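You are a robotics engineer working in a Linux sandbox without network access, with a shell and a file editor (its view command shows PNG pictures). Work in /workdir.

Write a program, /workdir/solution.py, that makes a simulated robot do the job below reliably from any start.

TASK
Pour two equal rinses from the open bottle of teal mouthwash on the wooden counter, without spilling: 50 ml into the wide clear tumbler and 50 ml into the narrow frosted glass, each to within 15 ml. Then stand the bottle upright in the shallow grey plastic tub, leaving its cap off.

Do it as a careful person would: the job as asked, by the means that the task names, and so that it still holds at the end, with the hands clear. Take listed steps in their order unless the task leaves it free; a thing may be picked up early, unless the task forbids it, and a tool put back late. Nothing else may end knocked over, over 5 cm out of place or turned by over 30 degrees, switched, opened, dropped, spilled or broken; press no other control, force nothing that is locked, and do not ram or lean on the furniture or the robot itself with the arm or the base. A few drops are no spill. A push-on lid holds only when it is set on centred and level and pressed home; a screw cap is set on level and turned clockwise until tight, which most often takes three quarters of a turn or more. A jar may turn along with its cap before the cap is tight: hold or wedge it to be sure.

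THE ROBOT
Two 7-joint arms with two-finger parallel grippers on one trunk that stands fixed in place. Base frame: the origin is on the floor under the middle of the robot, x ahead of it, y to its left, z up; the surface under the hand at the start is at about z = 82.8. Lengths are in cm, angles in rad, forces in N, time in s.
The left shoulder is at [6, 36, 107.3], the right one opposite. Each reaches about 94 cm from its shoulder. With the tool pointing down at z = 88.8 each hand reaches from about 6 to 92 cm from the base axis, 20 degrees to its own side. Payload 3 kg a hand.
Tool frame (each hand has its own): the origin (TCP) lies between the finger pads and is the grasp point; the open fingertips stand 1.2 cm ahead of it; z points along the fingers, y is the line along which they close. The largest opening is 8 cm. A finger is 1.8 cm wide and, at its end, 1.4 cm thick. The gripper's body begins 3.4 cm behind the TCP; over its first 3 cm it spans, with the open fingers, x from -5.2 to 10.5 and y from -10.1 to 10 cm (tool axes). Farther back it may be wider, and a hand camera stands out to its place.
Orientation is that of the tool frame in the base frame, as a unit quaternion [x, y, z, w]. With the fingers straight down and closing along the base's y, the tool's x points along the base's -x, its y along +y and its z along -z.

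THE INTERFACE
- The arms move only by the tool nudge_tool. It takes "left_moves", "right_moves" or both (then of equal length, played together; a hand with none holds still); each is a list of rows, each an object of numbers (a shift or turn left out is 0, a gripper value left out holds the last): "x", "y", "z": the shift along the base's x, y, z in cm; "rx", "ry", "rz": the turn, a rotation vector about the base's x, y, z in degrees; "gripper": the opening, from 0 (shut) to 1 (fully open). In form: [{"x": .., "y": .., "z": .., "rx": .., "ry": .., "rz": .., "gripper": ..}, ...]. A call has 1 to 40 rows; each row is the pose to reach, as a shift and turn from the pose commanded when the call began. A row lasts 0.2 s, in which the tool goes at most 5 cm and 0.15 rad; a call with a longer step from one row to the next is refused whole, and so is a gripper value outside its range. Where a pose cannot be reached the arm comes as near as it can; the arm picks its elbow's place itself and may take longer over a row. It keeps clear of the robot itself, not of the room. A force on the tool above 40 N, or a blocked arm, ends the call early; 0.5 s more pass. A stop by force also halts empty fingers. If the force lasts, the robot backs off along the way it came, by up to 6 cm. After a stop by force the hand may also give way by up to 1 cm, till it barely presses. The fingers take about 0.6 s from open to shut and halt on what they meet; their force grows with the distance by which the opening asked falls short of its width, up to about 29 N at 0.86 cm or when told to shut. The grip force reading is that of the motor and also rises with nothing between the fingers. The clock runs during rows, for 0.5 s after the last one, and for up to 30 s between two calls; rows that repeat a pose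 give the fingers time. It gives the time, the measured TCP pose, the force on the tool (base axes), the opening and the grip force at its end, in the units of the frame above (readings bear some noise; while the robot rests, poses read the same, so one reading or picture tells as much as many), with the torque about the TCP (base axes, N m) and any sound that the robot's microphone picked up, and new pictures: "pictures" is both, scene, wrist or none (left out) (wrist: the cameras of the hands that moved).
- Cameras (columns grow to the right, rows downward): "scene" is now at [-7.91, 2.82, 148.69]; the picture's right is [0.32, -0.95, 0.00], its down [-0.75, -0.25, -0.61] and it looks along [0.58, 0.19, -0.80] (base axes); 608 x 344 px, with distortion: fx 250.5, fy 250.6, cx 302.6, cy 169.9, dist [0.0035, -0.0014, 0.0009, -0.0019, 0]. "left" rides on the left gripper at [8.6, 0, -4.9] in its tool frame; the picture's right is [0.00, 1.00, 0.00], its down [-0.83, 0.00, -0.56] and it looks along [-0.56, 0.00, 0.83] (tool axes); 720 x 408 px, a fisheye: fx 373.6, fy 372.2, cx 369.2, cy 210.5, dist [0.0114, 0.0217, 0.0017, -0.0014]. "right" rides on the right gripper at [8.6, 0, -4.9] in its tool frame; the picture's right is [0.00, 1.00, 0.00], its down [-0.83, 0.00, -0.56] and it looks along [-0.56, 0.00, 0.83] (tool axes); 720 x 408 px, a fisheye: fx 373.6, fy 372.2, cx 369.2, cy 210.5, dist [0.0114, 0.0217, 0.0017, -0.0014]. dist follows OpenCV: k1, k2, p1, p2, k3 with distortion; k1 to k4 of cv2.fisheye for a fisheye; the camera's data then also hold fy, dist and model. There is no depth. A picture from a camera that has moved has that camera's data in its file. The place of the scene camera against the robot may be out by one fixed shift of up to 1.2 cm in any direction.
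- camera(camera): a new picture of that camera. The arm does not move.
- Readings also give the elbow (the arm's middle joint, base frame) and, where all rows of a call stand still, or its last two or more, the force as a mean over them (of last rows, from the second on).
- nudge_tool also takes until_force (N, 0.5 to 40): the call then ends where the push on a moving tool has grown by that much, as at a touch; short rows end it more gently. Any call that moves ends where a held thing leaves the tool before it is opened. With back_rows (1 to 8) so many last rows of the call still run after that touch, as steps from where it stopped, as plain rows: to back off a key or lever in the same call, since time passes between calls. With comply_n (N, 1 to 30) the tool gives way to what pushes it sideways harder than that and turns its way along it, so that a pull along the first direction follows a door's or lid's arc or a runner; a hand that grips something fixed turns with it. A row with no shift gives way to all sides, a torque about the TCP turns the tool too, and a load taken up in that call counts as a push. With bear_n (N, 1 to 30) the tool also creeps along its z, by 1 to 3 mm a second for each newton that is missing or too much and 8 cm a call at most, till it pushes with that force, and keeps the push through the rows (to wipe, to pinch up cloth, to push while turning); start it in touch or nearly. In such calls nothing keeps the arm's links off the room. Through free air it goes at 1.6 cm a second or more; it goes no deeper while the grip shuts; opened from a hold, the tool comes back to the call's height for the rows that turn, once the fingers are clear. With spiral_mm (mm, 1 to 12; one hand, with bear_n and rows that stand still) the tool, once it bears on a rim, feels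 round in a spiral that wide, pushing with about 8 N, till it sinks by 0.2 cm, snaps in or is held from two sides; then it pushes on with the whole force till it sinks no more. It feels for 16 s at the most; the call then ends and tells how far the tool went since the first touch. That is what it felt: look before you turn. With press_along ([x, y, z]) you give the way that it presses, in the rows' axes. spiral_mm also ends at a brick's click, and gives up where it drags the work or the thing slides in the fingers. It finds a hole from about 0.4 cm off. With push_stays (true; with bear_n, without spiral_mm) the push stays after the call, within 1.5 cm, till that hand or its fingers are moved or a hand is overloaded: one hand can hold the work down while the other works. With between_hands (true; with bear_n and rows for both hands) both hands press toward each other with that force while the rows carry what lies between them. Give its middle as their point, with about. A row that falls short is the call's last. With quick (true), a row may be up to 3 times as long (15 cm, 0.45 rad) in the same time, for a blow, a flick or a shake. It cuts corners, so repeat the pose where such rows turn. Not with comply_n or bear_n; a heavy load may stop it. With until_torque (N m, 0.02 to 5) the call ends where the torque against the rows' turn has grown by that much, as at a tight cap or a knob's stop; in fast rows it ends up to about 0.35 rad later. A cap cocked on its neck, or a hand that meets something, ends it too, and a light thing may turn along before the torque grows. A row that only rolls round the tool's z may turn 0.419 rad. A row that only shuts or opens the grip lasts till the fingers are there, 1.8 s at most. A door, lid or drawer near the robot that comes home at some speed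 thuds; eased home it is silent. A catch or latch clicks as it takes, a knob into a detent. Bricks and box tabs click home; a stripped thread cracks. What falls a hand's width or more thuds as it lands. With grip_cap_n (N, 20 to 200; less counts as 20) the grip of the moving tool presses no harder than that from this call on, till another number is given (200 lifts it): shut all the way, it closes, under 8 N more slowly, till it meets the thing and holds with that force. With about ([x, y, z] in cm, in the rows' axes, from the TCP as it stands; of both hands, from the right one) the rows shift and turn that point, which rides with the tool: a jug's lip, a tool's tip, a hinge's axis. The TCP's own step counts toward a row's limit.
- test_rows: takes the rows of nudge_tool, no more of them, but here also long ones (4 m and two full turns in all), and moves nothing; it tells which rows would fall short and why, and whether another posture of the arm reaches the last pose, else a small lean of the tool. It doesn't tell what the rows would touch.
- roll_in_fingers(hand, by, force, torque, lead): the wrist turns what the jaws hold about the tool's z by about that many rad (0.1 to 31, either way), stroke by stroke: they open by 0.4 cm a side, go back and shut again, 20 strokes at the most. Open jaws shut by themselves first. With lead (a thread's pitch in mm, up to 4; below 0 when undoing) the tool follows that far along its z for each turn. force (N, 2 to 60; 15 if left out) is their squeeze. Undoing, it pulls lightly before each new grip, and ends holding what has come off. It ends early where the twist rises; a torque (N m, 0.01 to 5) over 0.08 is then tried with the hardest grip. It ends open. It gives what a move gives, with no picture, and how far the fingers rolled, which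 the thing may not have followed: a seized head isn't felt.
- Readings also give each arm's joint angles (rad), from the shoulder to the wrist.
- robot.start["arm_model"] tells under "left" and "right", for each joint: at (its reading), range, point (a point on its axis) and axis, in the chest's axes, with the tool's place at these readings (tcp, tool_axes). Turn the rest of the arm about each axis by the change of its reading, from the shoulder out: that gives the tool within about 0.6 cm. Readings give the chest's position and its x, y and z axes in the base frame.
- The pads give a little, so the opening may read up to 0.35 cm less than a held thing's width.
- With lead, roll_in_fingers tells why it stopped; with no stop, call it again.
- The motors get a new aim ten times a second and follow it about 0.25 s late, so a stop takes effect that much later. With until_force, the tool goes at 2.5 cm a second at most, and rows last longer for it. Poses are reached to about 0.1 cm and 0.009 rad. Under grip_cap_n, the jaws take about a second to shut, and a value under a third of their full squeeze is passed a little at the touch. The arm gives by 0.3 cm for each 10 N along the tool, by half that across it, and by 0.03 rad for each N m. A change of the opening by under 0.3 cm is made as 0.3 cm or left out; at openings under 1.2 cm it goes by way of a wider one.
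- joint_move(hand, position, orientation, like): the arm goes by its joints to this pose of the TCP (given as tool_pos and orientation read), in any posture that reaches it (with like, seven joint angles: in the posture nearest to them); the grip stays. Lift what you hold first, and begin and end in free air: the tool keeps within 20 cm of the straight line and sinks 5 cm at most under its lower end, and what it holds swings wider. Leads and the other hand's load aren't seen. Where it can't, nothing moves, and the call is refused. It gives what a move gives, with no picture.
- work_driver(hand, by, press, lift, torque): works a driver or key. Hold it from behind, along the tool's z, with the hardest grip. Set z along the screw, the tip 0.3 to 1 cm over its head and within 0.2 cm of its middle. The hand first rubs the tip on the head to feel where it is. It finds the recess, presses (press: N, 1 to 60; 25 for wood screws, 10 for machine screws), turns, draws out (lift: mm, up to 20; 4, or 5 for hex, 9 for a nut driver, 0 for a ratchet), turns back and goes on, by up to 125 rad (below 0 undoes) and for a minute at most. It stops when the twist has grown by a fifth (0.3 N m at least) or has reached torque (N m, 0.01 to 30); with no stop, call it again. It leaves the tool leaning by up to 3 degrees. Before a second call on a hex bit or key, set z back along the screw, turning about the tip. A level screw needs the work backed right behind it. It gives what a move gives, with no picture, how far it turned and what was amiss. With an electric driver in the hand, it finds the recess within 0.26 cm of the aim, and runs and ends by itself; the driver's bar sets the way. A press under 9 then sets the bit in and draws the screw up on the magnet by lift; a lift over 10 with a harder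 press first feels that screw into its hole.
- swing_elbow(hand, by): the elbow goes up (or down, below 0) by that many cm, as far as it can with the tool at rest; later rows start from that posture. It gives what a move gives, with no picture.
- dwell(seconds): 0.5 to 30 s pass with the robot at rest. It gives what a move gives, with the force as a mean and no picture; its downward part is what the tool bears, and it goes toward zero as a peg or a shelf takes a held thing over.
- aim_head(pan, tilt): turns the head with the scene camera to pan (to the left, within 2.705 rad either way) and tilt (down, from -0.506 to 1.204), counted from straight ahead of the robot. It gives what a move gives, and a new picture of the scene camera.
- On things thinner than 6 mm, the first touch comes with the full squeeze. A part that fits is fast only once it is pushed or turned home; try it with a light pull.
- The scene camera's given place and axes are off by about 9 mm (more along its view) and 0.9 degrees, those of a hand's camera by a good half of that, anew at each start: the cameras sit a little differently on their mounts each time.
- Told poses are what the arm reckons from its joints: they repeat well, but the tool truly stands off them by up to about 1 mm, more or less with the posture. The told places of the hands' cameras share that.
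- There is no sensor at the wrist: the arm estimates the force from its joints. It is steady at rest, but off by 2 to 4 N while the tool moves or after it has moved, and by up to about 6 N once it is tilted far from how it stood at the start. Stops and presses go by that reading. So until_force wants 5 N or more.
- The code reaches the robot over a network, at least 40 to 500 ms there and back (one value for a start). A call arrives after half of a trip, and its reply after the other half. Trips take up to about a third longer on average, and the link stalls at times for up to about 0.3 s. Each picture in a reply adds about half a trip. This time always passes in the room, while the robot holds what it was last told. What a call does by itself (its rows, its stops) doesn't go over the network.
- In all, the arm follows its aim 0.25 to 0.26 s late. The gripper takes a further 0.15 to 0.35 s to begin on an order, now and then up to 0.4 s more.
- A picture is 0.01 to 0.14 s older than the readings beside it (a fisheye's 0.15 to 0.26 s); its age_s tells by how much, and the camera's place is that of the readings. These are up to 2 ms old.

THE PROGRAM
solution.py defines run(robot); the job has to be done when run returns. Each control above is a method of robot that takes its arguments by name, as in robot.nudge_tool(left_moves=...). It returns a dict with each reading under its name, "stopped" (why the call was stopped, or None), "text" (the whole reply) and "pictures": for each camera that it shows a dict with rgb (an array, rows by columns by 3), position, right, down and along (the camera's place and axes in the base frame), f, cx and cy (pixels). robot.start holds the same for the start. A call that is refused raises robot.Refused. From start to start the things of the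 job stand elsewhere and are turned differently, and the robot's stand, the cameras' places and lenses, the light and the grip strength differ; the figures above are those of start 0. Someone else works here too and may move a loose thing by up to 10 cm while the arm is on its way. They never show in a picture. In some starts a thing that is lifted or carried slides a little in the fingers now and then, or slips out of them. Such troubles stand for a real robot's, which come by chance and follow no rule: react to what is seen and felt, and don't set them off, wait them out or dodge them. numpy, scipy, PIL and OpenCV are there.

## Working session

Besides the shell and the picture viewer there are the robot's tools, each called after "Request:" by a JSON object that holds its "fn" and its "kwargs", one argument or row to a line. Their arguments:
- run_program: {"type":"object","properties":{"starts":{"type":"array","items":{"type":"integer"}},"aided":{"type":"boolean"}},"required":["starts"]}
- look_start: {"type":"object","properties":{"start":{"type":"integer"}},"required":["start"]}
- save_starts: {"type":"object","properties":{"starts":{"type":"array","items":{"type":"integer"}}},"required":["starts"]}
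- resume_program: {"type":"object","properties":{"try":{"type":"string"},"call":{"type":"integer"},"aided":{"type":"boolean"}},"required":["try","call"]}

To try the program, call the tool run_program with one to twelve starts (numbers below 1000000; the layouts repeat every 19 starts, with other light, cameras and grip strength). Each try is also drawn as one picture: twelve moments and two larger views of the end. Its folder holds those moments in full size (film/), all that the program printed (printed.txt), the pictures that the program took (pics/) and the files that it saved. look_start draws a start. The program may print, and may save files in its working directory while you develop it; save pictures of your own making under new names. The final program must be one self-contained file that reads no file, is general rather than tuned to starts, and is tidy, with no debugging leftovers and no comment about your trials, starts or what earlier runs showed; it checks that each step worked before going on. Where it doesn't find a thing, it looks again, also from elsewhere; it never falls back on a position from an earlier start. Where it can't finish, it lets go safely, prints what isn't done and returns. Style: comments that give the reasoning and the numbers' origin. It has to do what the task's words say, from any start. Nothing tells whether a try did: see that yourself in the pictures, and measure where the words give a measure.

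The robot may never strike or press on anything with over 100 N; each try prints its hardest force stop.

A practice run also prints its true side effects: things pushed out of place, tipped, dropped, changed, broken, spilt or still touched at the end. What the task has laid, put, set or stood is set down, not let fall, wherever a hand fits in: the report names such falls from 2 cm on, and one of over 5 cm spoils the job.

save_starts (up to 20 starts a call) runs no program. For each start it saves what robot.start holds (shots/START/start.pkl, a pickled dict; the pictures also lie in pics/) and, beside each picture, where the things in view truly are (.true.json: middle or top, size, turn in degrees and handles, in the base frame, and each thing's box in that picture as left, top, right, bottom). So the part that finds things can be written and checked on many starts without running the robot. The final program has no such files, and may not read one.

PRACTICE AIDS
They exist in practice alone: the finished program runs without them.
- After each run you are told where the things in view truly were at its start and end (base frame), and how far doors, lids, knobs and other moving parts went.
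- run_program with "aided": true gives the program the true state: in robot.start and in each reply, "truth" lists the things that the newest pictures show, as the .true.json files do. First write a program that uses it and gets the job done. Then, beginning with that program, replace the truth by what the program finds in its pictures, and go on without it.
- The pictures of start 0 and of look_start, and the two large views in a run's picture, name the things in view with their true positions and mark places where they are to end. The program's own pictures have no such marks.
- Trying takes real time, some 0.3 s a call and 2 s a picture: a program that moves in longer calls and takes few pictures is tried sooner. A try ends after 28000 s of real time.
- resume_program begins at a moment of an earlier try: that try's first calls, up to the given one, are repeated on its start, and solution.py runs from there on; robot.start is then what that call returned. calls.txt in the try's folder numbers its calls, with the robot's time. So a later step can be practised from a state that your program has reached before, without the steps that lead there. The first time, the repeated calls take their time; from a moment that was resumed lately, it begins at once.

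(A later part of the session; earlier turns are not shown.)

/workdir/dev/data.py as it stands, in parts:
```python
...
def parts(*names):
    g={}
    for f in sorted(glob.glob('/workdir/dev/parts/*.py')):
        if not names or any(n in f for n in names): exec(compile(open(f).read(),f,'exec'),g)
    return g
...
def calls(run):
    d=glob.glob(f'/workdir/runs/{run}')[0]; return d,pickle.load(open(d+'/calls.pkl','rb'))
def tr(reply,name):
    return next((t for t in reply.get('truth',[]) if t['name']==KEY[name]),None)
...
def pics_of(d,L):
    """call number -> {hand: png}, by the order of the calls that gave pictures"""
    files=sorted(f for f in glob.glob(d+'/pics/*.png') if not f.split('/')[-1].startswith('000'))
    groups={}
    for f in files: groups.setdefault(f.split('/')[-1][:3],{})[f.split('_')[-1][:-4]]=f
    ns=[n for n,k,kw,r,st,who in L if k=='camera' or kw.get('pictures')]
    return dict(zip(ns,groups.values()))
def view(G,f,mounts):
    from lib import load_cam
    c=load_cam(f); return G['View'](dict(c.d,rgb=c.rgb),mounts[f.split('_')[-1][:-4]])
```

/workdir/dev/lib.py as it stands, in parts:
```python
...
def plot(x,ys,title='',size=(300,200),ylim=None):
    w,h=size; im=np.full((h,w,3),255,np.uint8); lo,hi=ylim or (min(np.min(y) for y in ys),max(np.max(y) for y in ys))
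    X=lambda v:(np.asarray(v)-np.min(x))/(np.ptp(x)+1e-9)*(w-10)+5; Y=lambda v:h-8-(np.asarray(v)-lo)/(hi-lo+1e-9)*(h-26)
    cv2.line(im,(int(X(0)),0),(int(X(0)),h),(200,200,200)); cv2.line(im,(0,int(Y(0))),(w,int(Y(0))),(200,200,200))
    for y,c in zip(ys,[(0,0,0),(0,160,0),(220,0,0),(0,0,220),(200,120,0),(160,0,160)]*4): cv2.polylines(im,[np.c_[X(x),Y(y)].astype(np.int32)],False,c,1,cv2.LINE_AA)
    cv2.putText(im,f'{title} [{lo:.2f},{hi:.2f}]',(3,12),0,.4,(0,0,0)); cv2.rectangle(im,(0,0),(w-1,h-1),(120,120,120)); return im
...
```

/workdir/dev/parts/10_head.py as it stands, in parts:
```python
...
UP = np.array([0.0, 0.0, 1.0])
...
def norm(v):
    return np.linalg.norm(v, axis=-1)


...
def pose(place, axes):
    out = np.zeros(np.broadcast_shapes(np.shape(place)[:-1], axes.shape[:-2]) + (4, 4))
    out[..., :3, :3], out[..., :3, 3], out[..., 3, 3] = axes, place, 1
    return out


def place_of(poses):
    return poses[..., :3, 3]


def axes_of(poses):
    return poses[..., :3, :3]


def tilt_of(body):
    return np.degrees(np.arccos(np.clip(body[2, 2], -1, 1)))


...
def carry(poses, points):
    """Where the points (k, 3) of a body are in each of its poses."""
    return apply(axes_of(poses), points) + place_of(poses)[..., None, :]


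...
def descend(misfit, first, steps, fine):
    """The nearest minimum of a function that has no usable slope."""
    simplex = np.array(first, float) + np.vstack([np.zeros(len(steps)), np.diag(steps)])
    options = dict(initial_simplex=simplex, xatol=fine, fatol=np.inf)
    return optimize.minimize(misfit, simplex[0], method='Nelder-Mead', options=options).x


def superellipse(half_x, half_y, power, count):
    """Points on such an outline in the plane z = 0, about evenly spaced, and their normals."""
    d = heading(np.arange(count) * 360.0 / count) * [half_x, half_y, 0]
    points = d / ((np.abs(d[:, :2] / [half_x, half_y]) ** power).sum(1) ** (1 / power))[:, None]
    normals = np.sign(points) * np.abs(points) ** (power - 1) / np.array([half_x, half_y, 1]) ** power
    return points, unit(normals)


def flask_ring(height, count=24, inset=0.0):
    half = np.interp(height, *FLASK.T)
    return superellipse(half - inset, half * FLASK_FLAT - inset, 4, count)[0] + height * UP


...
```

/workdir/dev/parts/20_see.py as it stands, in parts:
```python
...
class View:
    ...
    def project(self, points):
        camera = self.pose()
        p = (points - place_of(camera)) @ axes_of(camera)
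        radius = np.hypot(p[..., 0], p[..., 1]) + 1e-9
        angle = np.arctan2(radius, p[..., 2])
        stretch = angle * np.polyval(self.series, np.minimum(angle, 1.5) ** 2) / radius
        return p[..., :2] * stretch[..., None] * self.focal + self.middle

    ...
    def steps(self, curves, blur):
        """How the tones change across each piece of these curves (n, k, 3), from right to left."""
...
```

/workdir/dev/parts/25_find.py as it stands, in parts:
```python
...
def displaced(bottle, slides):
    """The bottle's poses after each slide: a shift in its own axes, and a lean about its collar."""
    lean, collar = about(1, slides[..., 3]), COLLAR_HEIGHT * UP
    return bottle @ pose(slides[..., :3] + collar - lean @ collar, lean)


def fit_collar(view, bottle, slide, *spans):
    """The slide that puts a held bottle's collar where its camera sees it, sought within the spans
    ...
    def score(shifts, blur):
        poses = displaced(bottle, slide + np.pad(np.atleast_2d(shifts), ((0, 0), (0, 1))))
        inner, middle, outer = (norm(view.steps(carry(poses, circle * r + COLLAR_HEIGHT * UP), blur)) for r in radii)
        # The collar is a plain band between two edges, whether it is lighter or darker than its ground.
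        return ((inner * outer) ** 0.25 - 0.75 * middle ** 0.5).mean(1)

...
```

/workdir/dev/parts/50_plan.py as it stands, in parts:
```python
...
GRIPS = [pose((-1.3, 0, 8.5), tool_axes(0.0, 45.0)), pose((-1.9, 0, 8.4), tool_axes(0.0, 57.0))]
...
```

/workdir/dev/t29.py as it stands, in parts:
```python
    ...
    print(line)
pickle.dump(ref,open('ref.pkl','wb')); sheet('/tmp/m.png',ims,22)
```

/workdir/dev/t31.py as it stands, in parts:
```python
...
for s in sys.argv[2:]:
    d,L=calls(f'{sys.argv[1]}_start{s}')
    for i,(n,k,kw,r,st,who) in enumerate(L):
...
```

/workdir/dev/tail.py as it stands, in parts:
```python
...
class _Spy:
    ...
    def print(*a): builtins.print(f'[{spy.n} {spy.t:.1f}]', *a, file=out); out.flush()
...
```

```bash
cd /workdir/dev; python t21.py '011*' 2>&1 | cut -c1-150
```

```text
139 err [ 0.72 -0.03  0.7 ] tilt 3 3.7 [ 0.26 -0.05 -0.65 -6.5 ] slid 1.25 score 0.74 0.11s
143 err [-0.53 -0.06 -0.77] tilt 7 11.5 [ 0.3  -0.06 -0.69 15.  ] slid 0.83 score 0.73 0.12s
/workdir/runs/011_start0 48 pos rms 0.30 max 1.00 lean rms 2.0 max 11.5 score min 0.34
110 err [0.65 0.1  0.47] tilt 1 8.8 [  0.03  -0.04   0.19 -10.  ] slid 0.71 score 0.69 0.12s
/workdir/runs/011_start1 50 pos rms 0.19 max 0.81 lean rms 1.8 max 8.8 score min 0.35
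50 err [-0.26 -0.08 -0.34] tilt 31 4.0 [-0.06  0.03 -0.29  4.5 ] slid 0.44 score 0.68 0.13s
/workdir/runs/011_start10 51 pos rms 0.15 max 0.43 lean rms 1.3 max 4.0 score min 0.27
89 err [0.66 0.07 0.56] tilt 1 9.3 [ -0.16  -0.13   0.31 -10.  ] slid 0.60 score 0.66 0.12s
91 err [ 0.6  -0.    0.41] tilt 10 -8.3 [-0.12 -0.16  0.27 -8.5 ] slid 0.53 score 0.59 0.13s
93 err [0.6  0.02 0.33] tilt 9 -8.7 [-0.16 -0.11  0.34 -8.5 ] slid 0.48 score 0.61 0.13s
/workdir/runs/011_start11 38 pos rms 0.29 max 0.87 lean rms 2.6 max 9.3 score min 0.43
44 err [-0.26  0.05 -0.19] tilt 30 3.5 [-0.14 -0.02  0.2   3.  ] slid 0.34 score 0.71 0.12s
56 err [-0.29  0.07 -0.28] tilt 27 3.8 [-0.04  0.    0.18  4.  ] slid 0.31 score 0.70 0.12s
59 err [-0.27  0.04 -0.22] tilt 68 4.4 [-0.04 -0.    0.17  4.  ] slid 0.31 score 0.52 0.11s
60 err [-0.29  0.01 -0.2 ] tilt 70 4.6 [-0.06  0.01  0.17  4.  ] slid 0.33 score 0.52 0.12s
61 err [-0.29 -0.   -0.29] tilt 72 4.0 [-0.04  0.01  0.24  4.  ] slid 0.35 score 0.53 0.11s
62 err [-0.3  -0.05 -0.21] tilt 74 4.4 [-0.07  0.03  0.15  4.  ] slid 0.33 score 0.53 0.11s
63 err [-0.36 -0.02 -0.22] tilt 76 3.8 [-0.07  0.01  0.14  4.  ] slid 0.33 score 0.53 0.11s
64 err [-0.34 -0.05 -0.22] tilt 78 4.4 [-0.06  0.01  0.16  4.  ] slid 0.33 score 0.53 0.12s
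/workdir/runs/011_start14 25 pos rms 0.27 max 0.42 lean rms 2.8 max 4.6 score min 0.45
104 err [-0.11 -0.07 -0.27] tilt 78 3.9 [-0.09 -0.07  0.35  1.  ] slid 0.22 score 0.46 0.12s
105 err [-0.08 -0.11 -0.18] tilt 81 3.7 [-0.04 -0.07  0.25  1.  ] slid 0.15 score 0.44 0.11s
106 err [-0.09 -0.15 -0.18] tilt 82 4.0 [-0.05 -0.03  0.31  1.  ] slid 0.20 score 0.37 0.11s
107 err [-0.05 -0.12 -0.29] tilt 83 4.2 [-0.06 -0.03  0.43  1.  ] slid 0.28 score 0.36 0.11s
109 err [-0.1  -0.19 -0.22] tilt 84 3.5 [-0.06 -0.01  0.31  1.  ] slid 0.23 score 0.41 0.12s
161 err [ 0.79 -0.16  0.39] tilt 1 9.3 [ -0.6   -0.03   0.08 -18.5 ] slid 0.86 score 0.46 0.12s
/workdir/runs/011_start2 55 pos rms 0.27 max 0.90 lean rms 2.6 max 9.3 score min 0.27
82 err [ 0.05 -0.03 -0.42] tilt 87 2.0 [ 0.15 -0.22  0.25  2.5 ] slid 0.26 score 0.43 0.12s
/workdir/runs/011_start4 43 pos rms 0.24 max 0.42 lean rms 1.3 max 2.8 score min 0.43
51 err [-0.37  0.05 -0.39] tilt 73 5.3 [ 0.05 -0.19  0.17  1.5 ] slid 0.21 score 0.30 0.11s
52 err [-0.33  0.07 -0.41] tilt 74 5.8 [ 0.02 -0.22  0.2   1.5 ] slid 0.25 score 0.32 0.12s
53 err [-0.31  0.11 -0.33] tilt 76 5.6 [ 0.05 -0.18  0.11  1.5 ] slid 0.16 score 0.33 0.11s
54 err [-0.41  0.05 -0.37] tilt 77 5.9 [ 0.04 -0.2   0.14  1.5 ] slid 0.19 score 0.33 0.11s
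55 err [-0.35  0.14 -0.35] tilt 79 5.4 [ 0.04 -0.18  0.13  1.5 ] slid 0.17 score 0.33 0.12s
56 err [-0.37  0.09 -0.41] tilt 81 5.0 [ 0.03 -0.21  0.14  1.5 ] slid 0.20 score 0.35 0.11s
57 err [-0.38  0.07 -0.34] tilt 82 5.4 [ 0.04 -0.21  0.13  1.5 ] slid 0.19 score 0.34 0.11s
58 err [-0.38  0.04 -0.32] tilt 84 5.1 [-0.02 -0.19  0.09  1.5 ] slid 0.19 score 0.35 0.12s
59 err [-0.32  0.1  -0.35] tilt 84 5.5 [ 0.02 -0.21  0.1   1.5 ] slid 0.18 score 0.34 0.12s
60 err [-0.42  0.06 -0.32] tilt 84 5.4 [ 0.01 -0.19  0.08  1.5 ] slid 0.17 score 0.35 0.11s
92 err [-0.44  0.08 -0.3 ] tilt 79 5.4 [ 0.28 -0.2   0.18 -5.  ] slid 0.63 score 0.31 0.11s
93 err [-0.49  0.02 -0.37] tilt 81 5.7 [ 0.28 -0.17  0.18 -5.  ] slid 0.63 score 0.30 0.12s
94 err [-0.41  0.1  -0.33] tilt 82 6.0 [ 0.28 -0.22  0.15 -5.  ] slid 0.63 score 0.30 0.12s
95 err [-0.5   0.06 -0.33] tilt 85 5.7 [ 0.27 -0.19  0.17 -5.  ] slid 0.61 score 0.31 0.11s
96 err [-0.52  0.07 -0.33] tilt 87 5.3 [ 0.27 -0.2   0.19 -5.  ] slid 0.62 score 0.31 0.11s
97 err [-0.44  0.1  -0.27] tilt 88 6.2 [ 0.29 -0.2   0.15 -5.  ] slid 0.64 score 0.30 0.11s
98 err [-0.74  0.06 -0.25] tilt 87 9.5 [ 0.22 -0.18  0.15 -5.  ] slid 0.57 score 0.30 0.11s
99 err [-0.86  0.03 -0.44] tilt 89 9.4 [ 0.05 -0.19  0.29 -5.  ] slid 0.40 score 0.26 0.12s
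100 err [-0.79  0.08 -0.55] tilt 91 9.1 [ 0.05 -0.16  0.35 -5.  ] slid 0.42 score 0.25 0.11s
112 err [0.93 0.03 0.29] tilt 1 10.0 [  0.47  -0.15   0.05 -21.  ] slid 2.10 score 0.48 0.12s
/workdir/runs/011_start5 52 pos rms 0.41 max 0.97 lean rms 4.1 max 10.0 score min 0.25
84 err [-0.36 -0.03 -0.39] tilt 3 4.3 [ 0.96 -0.11 -0.39  7.5 ] slid 0.57 score 0.87 0.14s
86 err [-0.29  0.03 -0.29] tilt 4 -3.6 [ 1.   -0.09 -0.3   7.  ] slid 0.60 score 0.88 0.13s
110 err [-0.38  0.05 -0.34] tilt 72 7.1 [-0.22 -0.03 -0.19  2.  ] slid 0.53 score 0.41 0.12s
111 err [-0.45  0.01 -0.34] tilt 74 7.3 [-0.23 -0.04 -0.19  2.  ] slid 0.54 score 0.44 0.13s
112 err [-0.39  0.05 -0.39] tilt 76 7.2 [-0.25 -0.03 -0.17  2.  ] slid 0.54 score 0.42 0.13s
113 err [-0.42 -0.02 -0.38] tilt 78 6.4 [-0.23 -0.01 -0.16  2.  ] slid 0.51 score 0.45 0.13s
114 err [-0.33  0.03 -0.32] tilt 81 6.6 [-0.21 -0.03 -0.2   2.  ] slid 0.52 score 0.45 0.14s
115 err [-0.37  0.02 -0.39] tilt 82 6.5 [-0.25 -0.04 -0.18  2.  ] slid 0.55 score 0.44 0.12s
116 err [-0.4   0.   -0.34] tilt 84 7.2 [-0.24 -0.02 -0.17  2.  ] slid 0.53 score 0.46 0.13s
117 err [-0.45  0.01 -0.37] tilt 86 7.3 [-0.26 -0.05 -0.18  2.  ] slid 0.55 score 0.41 0.12s
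118 err [-0.39 -0.01 -0.33] tilt 88 6.8 [-0.23 -0.04 -0.14  2.  ] slid 0.50 score 0.36 0.13s
119 err [-0.39 -0.01 -0.36] tilt 90 7.0 [-0.25 -0.08 -0.14  2.  ] slid 0.53 score 0.35 0.15s
120 err [-0.38 -0.   -0.39] tilt 92 6.9 [-0.24 -0.02 -0.15  2.  ] slid 0.52 score 0.35 0.13s
121 err [-0.42  0.02 -0.36] tilt 92 7.2 [-0.25 -0.04 -0.13  2.  ] slid 0.51 score 0.38 0.12s
150 err [ 0.95 -0.01  0.49] tilt 1 10.8 [ -0.54  -0.2   -0.66 -23.5 ] slid 1.57 score 0.66 0.13s
/workdir/runs/011_start6 55 pos rms 0.33 max 1.07 lean rms 3.8 max 10.8 score min 0.35
/workdir/runs/011_start7 42 pos rms 0.22 max 0.35 lean rms 1.2 max 1.9 score min 0.30
124 err [ 0.61 -0.03  0.56] tilt 1 6.8 [ -0.14   0.    -0.06 -11.  ] slid 0.85 score 0.57 0.12s
/workdir/runs/011_start8 52 pos rms 0.16 max 0.83 lean rms 1.7 max 6.8 score min 0.31
55 err [-0.21  0.01  0.03] tilt 77 3.5 [ 0.06 -0.07  0.12  3.5 ] slid 0.28 score 0.38 0.12s
57 err [-0.22  0.03 -0.02] tilt 79 3.6 [ 0.06 -0.08  0.15  3.5 ] slid 0.27 score 0.40 0.12s
60 err [-0.11  0.06 -0.03] tilt 82 3.9 [ 0.06 -0.09  0.24  3.5 ] slid 0.29 score 0.38 0.12s
61 err [-0.22  0.02 -0.02] tilt 83 3.9 [ 0.05 -0.06  0.14  3.5 ] slid 0.29 score 0.40 0.13s
121 err [0.15 0.08 0.  ] tilt 1 4.2 [ 0.01 -0.14 -0.05 -5.5 ] slid 0.35 score 0.56 0.14s
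125 err [-0.28  0.03 -0.36] tilt 1 0.2 [ 0.02 -0.05 -0.01  0.5 ] slid 0.17 score 0.58 0.14s
/workdir/runs/011_start9 46 pos rms 0.21 max 0.46 lean rms 1.9 max 4.2 score min 0.34
```

```bash
cd /workdir/dev; cat > t32.py <<'E'
# holding camera pictures with the model drawn at the true lean
from data import *
from lib import sheet
G=parts(); globals().update(G)
ims=[]
for a in sys.argv[2:]:
    s,n=a.split(':'); n=int(n)
    d,L=calls(f'{sys.argv[1]}_start{s}'); P=pics_of(d,L)
    i=[k for k,l in enumerate(L) if l[0]==n][0]; hold=L[i+1][4]['hold']; h=hold['hand']
    im=cv2.imread(P[n][h]); im=im[:,150:590].copy()
    cv2.putText(im,a,(5,20),0,.6,(0,0,255),2); ims.append(im)
rows=[np.hstack(ims[i:i+4]+[np.zeros_like(ims[0])]*(4-len(ims[i:i+4]))) for i in range(0,len(ims),4)]
cv2.imwrite('/tmp/m.png',np.vstack(rows))
E
python t32.py 011 0:27 0:139 0:141 0:143 5:51 5:98 5:112 6:110 6:150 11:89 11:91 10:121
```

```text
(no output)
```

View /tmp/m.png

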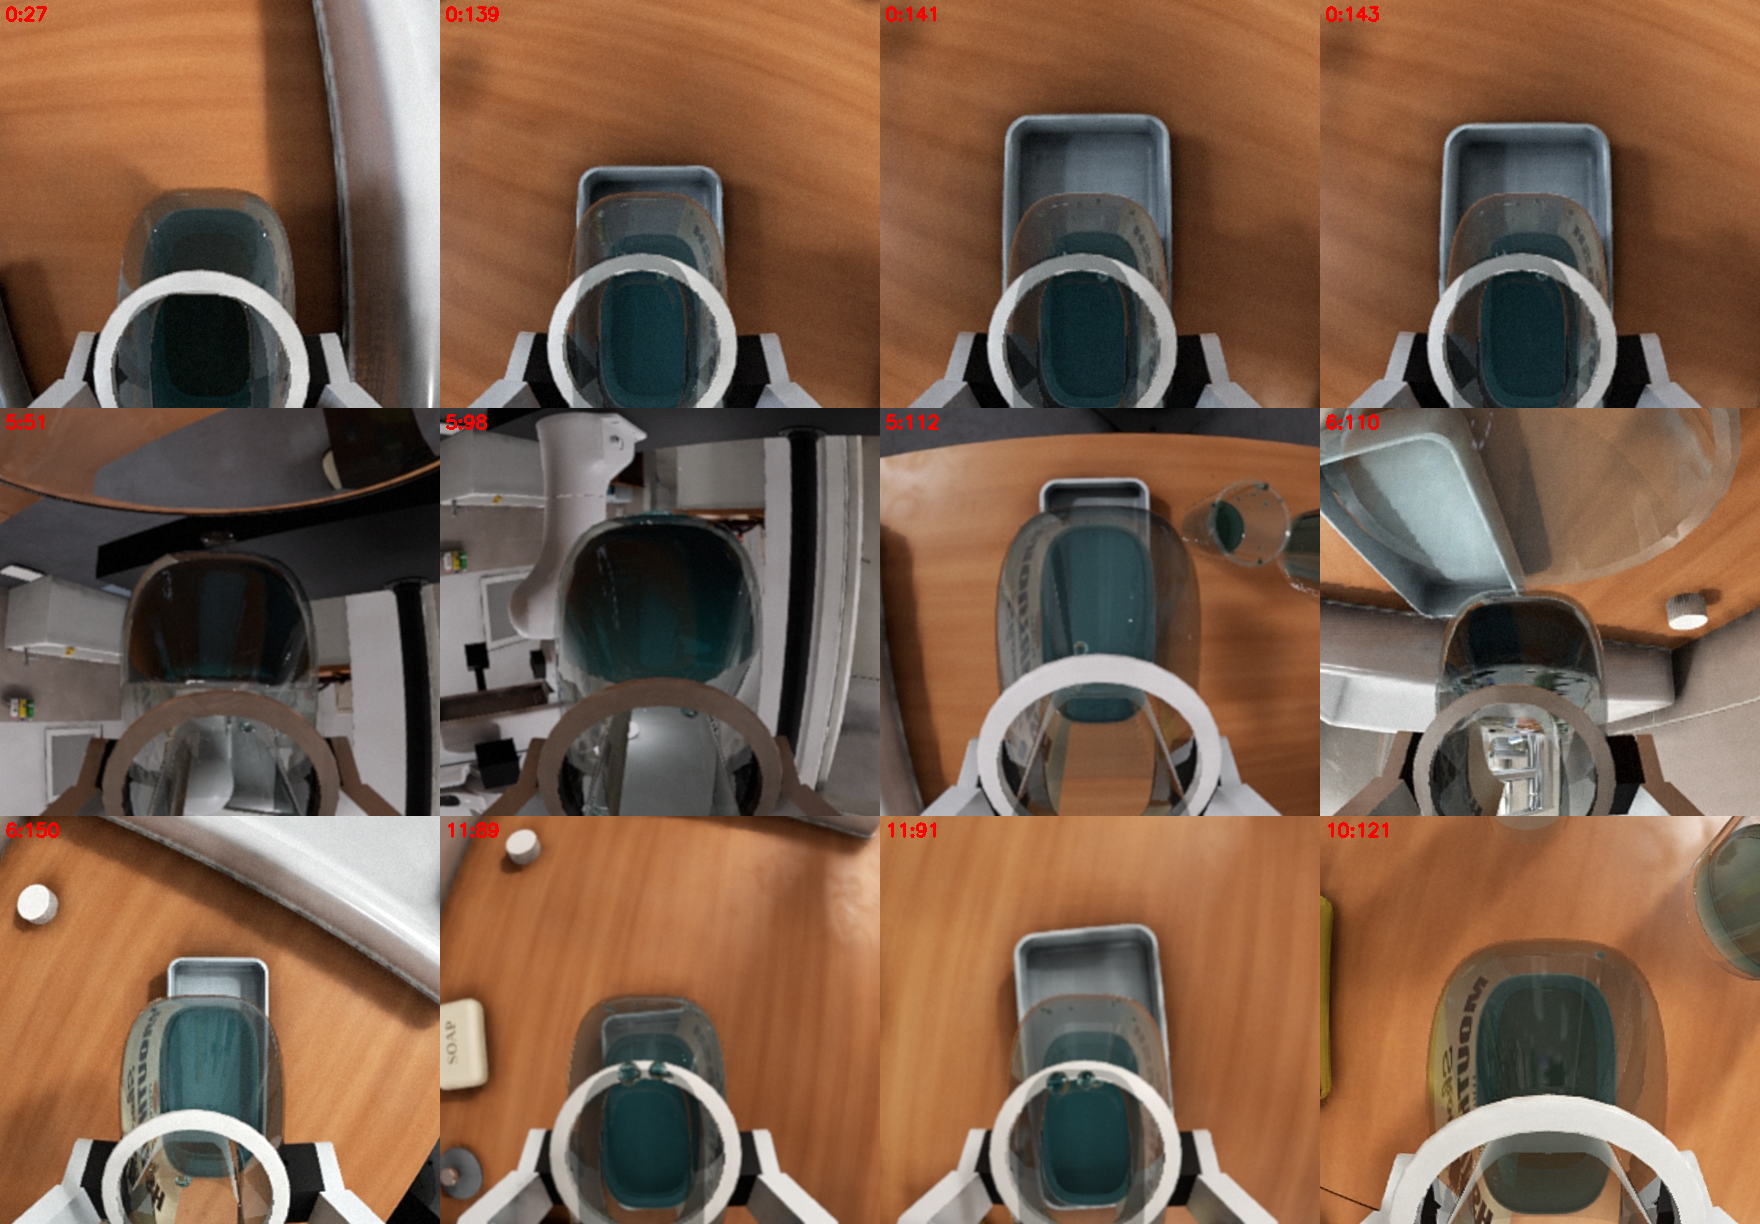

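```bash
cd /workdir/dev; cat > t33.py <<'E'
# collect holding pictures with collar fit and true lean, for work on the lean estimate
from data import *
G=parts(); globals().update(G)
from multiprocessing import Pool
def one(d):
    d,L=calls(d.split('/')[-1]); P=pics_of(d,L); out=[]; seen=np.zeros(4)
    for i,(n,k,kw,r,st,who) in enumerate(L[:-1]):
        hold=L[i+1][4]['hold']
        if not hold or n not in P or hold['hand'] not in P[n]: continue
        h=hold['hand']; v=view(G,P[n][h],st['mounts'])
        tool=pose(r[h+'_tool_pos'],Rotation.from_quat(r[h+'_orientation']).as_matrix()) if h+'_tool_pos' in r else st['tools'][h]
        B0=tool@np.linalg.inv(GRIPS[hold['style']]); b=tr(r,'bottle'); first='grasp' in who[:2]
        lean=np.nan
        if b:
            t0=np.degrees(np.arctan2(-B0[2,0],B0[2,2])); c=(np.array(b['centre'])-place_of(B0))@axes_of(B0)
            cands=[b['tilt']-t0,-b['tilt']-t0]
            lean=cands[0] if t0>20 else None
        if first: seen,sc=fit_collar(v,B0,np.zeros(4),(-.9,.9),(-.3,.3),(-.4,.7))
        else: seen,sc=fit_collar(v,B0,seen,(-0.6,1.8),(-.12,.12),(-1.38,.3))
        if b and lean is None:
            lean=min(cands,key=lambda l:abs(carry(displaced(np.eye(4),np.r_[seen[:3],l]),7.3*UP[None])[0][0]-c[0]))
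        if np.isfinite(lean):
            seen[3]=0 if first else lean; seen,sc=fit_collar(v,B0,seen,(0,0),(0,0),(0,0))
        out.append(dict(run=d.split('/')[-1],n=n,f=P[n][h],mounts=st['mounts'],B0=B0,seen=seen.copy(),lean=lean,first=first,sc=sc,who=who[1:4],style=hold['style']))
    return out
with Pool(8) as p: R=sum(p.map(one,sorted(glob.glob('/workdir/runs/011*')+glob.glob('/workdir/runs/010*'))),[])
pickle.dump(R,open('held.pkl','wb')); print(len(R),np.isfinite([r['lean'] for r in R]).sum())
E
nproc; OMP_NUM_THREADS=1 python t33.py; cat > t34.py <<'E'
from data import *
G=parts(); globals().update(G)
R=pickle.load(open('held.pkl','rb')); ims=[]
for a in sys.argv[1:]:
    s,n=a.split(':'); r=[r for r in R if r['run']=='011_start'+s and r['n']==int(n)][0]
    v=view(G,r['f'],r['mounts']); im=cv2.resize(cv2.imread(r['f']),None,fx=2,fy=2)
    B=displaced(r['B0'],r['seen'])
    for z,c in ((9.6,(0,0,255)),(10.4,(0,255,0))):
        for p in v.project(carry(B,flask_ring(z,72))): cv2.circle(im,tuple((p*2+.5).round().astype(int).tolist()),1,c,-1)
    im=im[150:700,460:1020].copy(); cv2.putText(im,a+' %.0f'%r['lean'],(5,20),0,.6,(0,0,255),2); ims.append(im)
rows=[np.hstack(ims[i:i+3]+[np.zeros_like(ims[0])]*(3-len(ims[i:i+3]))) for i in range(0,len(ims),3)]
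cv2.imwrite('/tmp/m.png',np.vstack(rows))
E
python t34.py 0:27 0:139 5:98 5:112 6:110 10:121
```

```text
2
625 625
```

View /tmp/m.png

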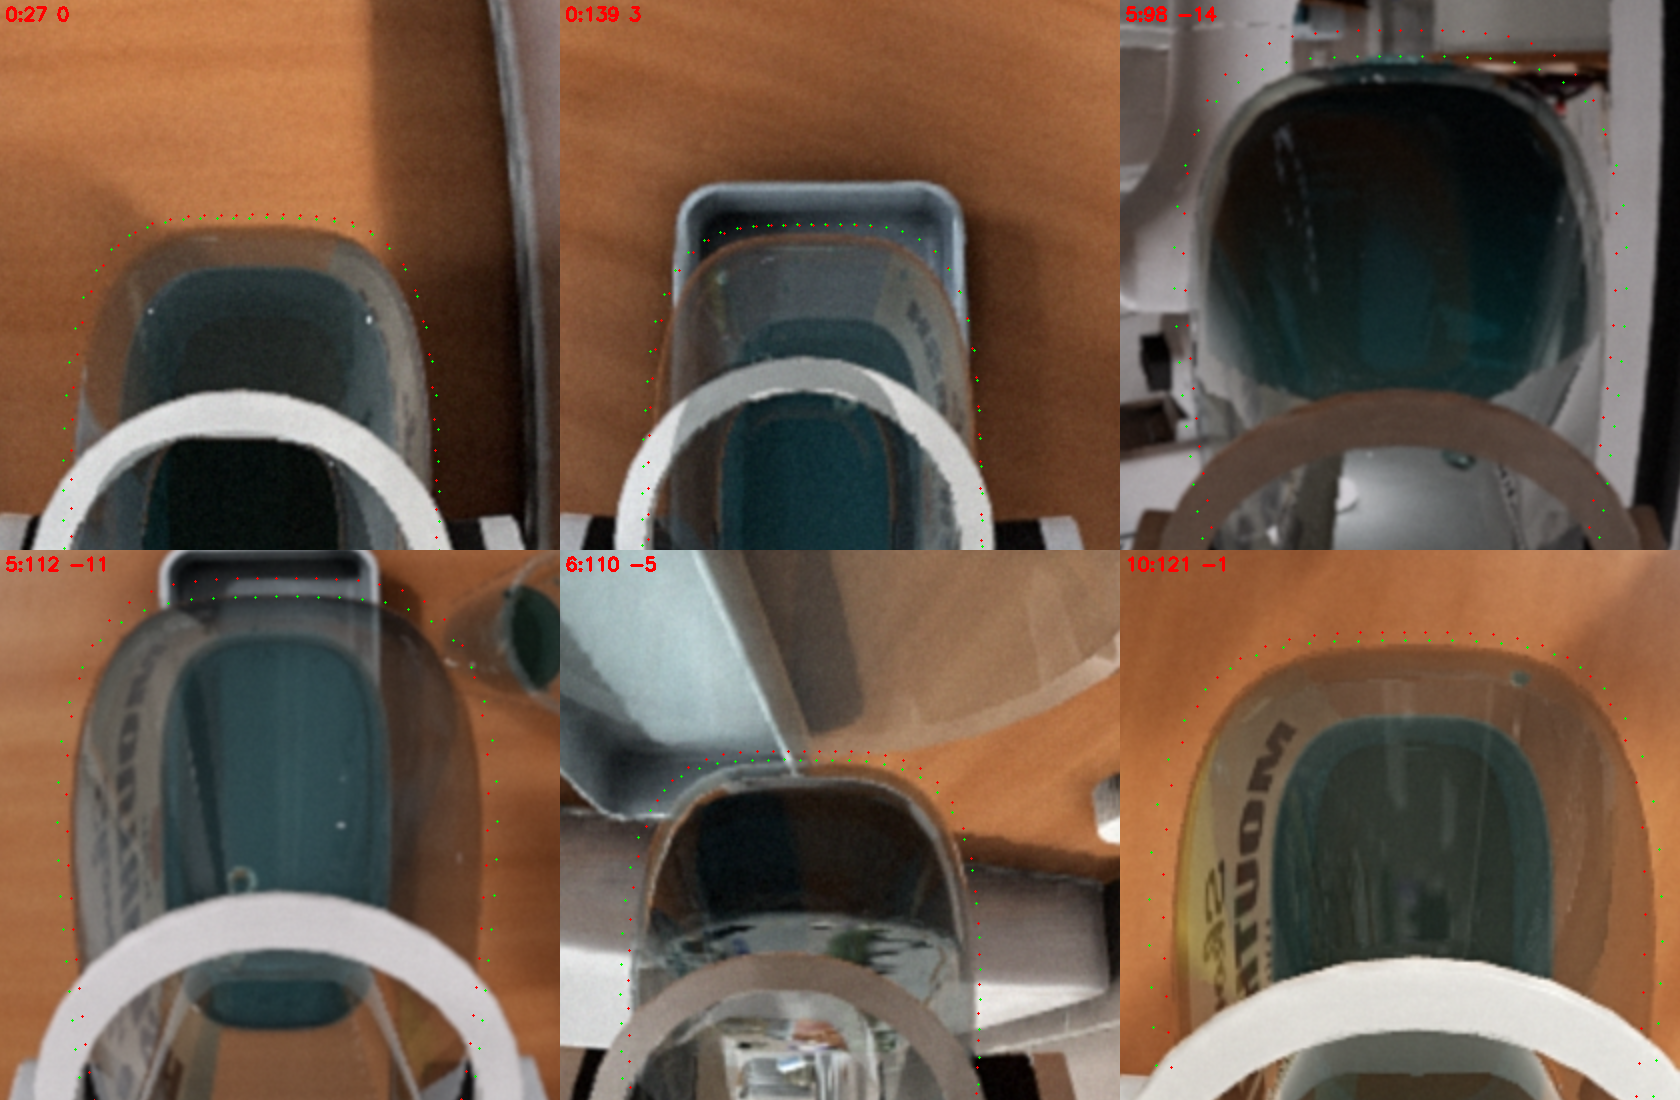

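```bash
cd /workdir/dev; cat > t35.py <<'E'
from data import *
G=parts(); globals().update(G)
R=pickle.load(open('held.pkl','rb'))
up=[r for r in R if tilt_of(r['B0'])<40][::2]
V=[view(G,r['f'],r['mounts']) for r in up]
def curve(p,n=72,k=15):
    ring=superellipse(p[1],p[2],p[3],n)[0]+p[0]*UP
    return np.roll(ring,k,0)[:2*k+1]
def sc(p):
    c=curve(p)
    return -np.mean([np.sqrt(norm(v.steps(carry(displaced(r['B0'],r['seen']),c)[None],1.2))).mean() for r,v in zip(up,V)])
for z in (9.6,10.0,10.4):
    p=descend(lambda q:sc(np.r_[z,q]),(3.45+(10.4-z)*.3,1.87+(10.4-z)*.2,3.5),(.05,.05,.4),.01); print(z,p.round(3),sc(np.r_[z,p]))
E
python t35.py
```

```text
9.6 [3.679 2.051 3.447] -0.57640636
10.0 [3.591 1.956 3.471] -0.57177263
10.4 [3.46  1.861 3.606] -0.5350858
```

```bash
cd /workdir/dev; cat > t36.py <<'E'
from data import *
G=parts(); globals().update(G)
R=pickle.load(open('held.pkl','rb'))
LE=np.arange(-24,24.1,.25)
c=np.roll(superellipse(3.68,2.05,3.45,96)[0]+9.6*UP,20,0)[:41]
out=[]
for r in R:
    v=view(G,r['f'],r['mounts']); s=r['seen'].copy(); s[3]=0
    B=displaced(r['B0'],s+np.multiply.outer(LE,[0,0,0,1]))
    out.append([v.steps(carry(B,c),b).astype(np.float16) for b in (0.8,1.2)])
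pickle.dump(np.array(out),open('/tmp/steps.pkl','wb'))
E
python t36.py; cat > t37.py <<'E'
from data import *
from lib import plot,sheet
G=parts(); globals().update(G)
R=pickle.load(open('held.pkl','rb')); S=pickle.load(open('/tmp/steps.pkl','rb')).astype(np.float32); LE=np.arange(-24,24.1,.25)
true=np.array([r['lean'] for r in R]); tilt=np.array([tilt_of(r['B0']) for r in R])
def ev(name,score):
    est=LE[score.argmax(1)]; e=est-true
    for lab,m in (('up',tilt<45),('pour',tilt>=45)):
        print(f'{name:22s}{lab:5s} n {m.sum()} med {np.median(e[m]):.1f} iqr {np.percentile(e[m],[10,90]).round(1)} >3: {(abs(e[m]-np.median(e[m]))>3).sum()} >6: {(abs(e[m])>6).sum()}')
    return e
for b in (0,1):
    m=norm(S[:,b]); 
    ev(f'b{b} sqrt mean',np.sqrt(m).mean(2)); ev(f'b{b} log mean',np.log(m+.02).mean(2)); ev(f'b{b} q30',np.percentile(m,30,2)); ev(f'b{b} sat',(m/(m+.08)).mean(2))
sc=np.log(norm(S[:,1])+.02).mean(2)
idx=np.where(tilt>=45)[0][::22][:12].tolist()+np.where(tilt<45)[0][::30][:8].tolist()
ims=[plot(LE-true[i],[sc[i]],f"{R[i]['run']}:{R[i]['n']} t{tilt[i]:.0f} l{true[i]:.0f}",(420,240)) for i in idx]
cv2.imwrite('/tmp/m.png',np.vstack([np.hstack(ims[i:i+4]) for i in range(0,20,4)]))
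E
python t37.py
```

```text
b0 sqrt mean          up    n 238 med 0.1 iqr [-0.9  7.4] >3: 38 >6: 35
b0 sqrt mean          pour  n 387 med 3.2 iqr [-0.2  4.4] >3: 85 >6: 10
b0 log mean           up    n 238 med 0.1 iqr [-0.9  1.3] >3: 17 >6: 13
b0 log mean           pour  n 387 med 3.0 iqr [-0.3  4.3] >3: 73 >6: 8
b0 q30                up    n 238 med 0.1 iqr [-0.8  1.4] >3: 8 >6: 6
b0 q30                pour  n 387 med 1.8 iqr [-0.3  4.4] >3: 32 >6: 14
b0 sat                up    n 238 med 0.1 iqr [-0.8  1.1] >3: 9 >6: 6
b0 sat                pour  n 387 med 2.8 iqr [-0.3  4.5] >3: 54 >6: 11
b1 sqrt mean          up    n 238 med 0.2 iqr [-0.9 14.5] >3: 43 >6: 41
b1 sqrt mean          pour  n 387 med 3.3 iqr [-0.2  4.5] >3: 92 >6: 10
b1 log mean           up    n 238 med 0.1 iqr [-0.9  1.4] >3: 22 >6: 19
b1 log mean           pour  n 387 med 3.2 iqr [-0.2  4.5] >3: 94 >6: 10
b1 q30                up    n 238 med 0.0 iqr [-0.9  1.3] >3: 13 >6: 11
b1 q30                pour  n 387 med 2.8 iqr [-0.3  4.9] >3: 81 >6: 17
b1 sat                up    n 238 med 0.0 iqr [-0.8  1.1] >3: 8 >6: 6
b1 sat                pour  n 387 med 3.0 iqr [-0.3  4.7] >3: 84 >6: 11
```

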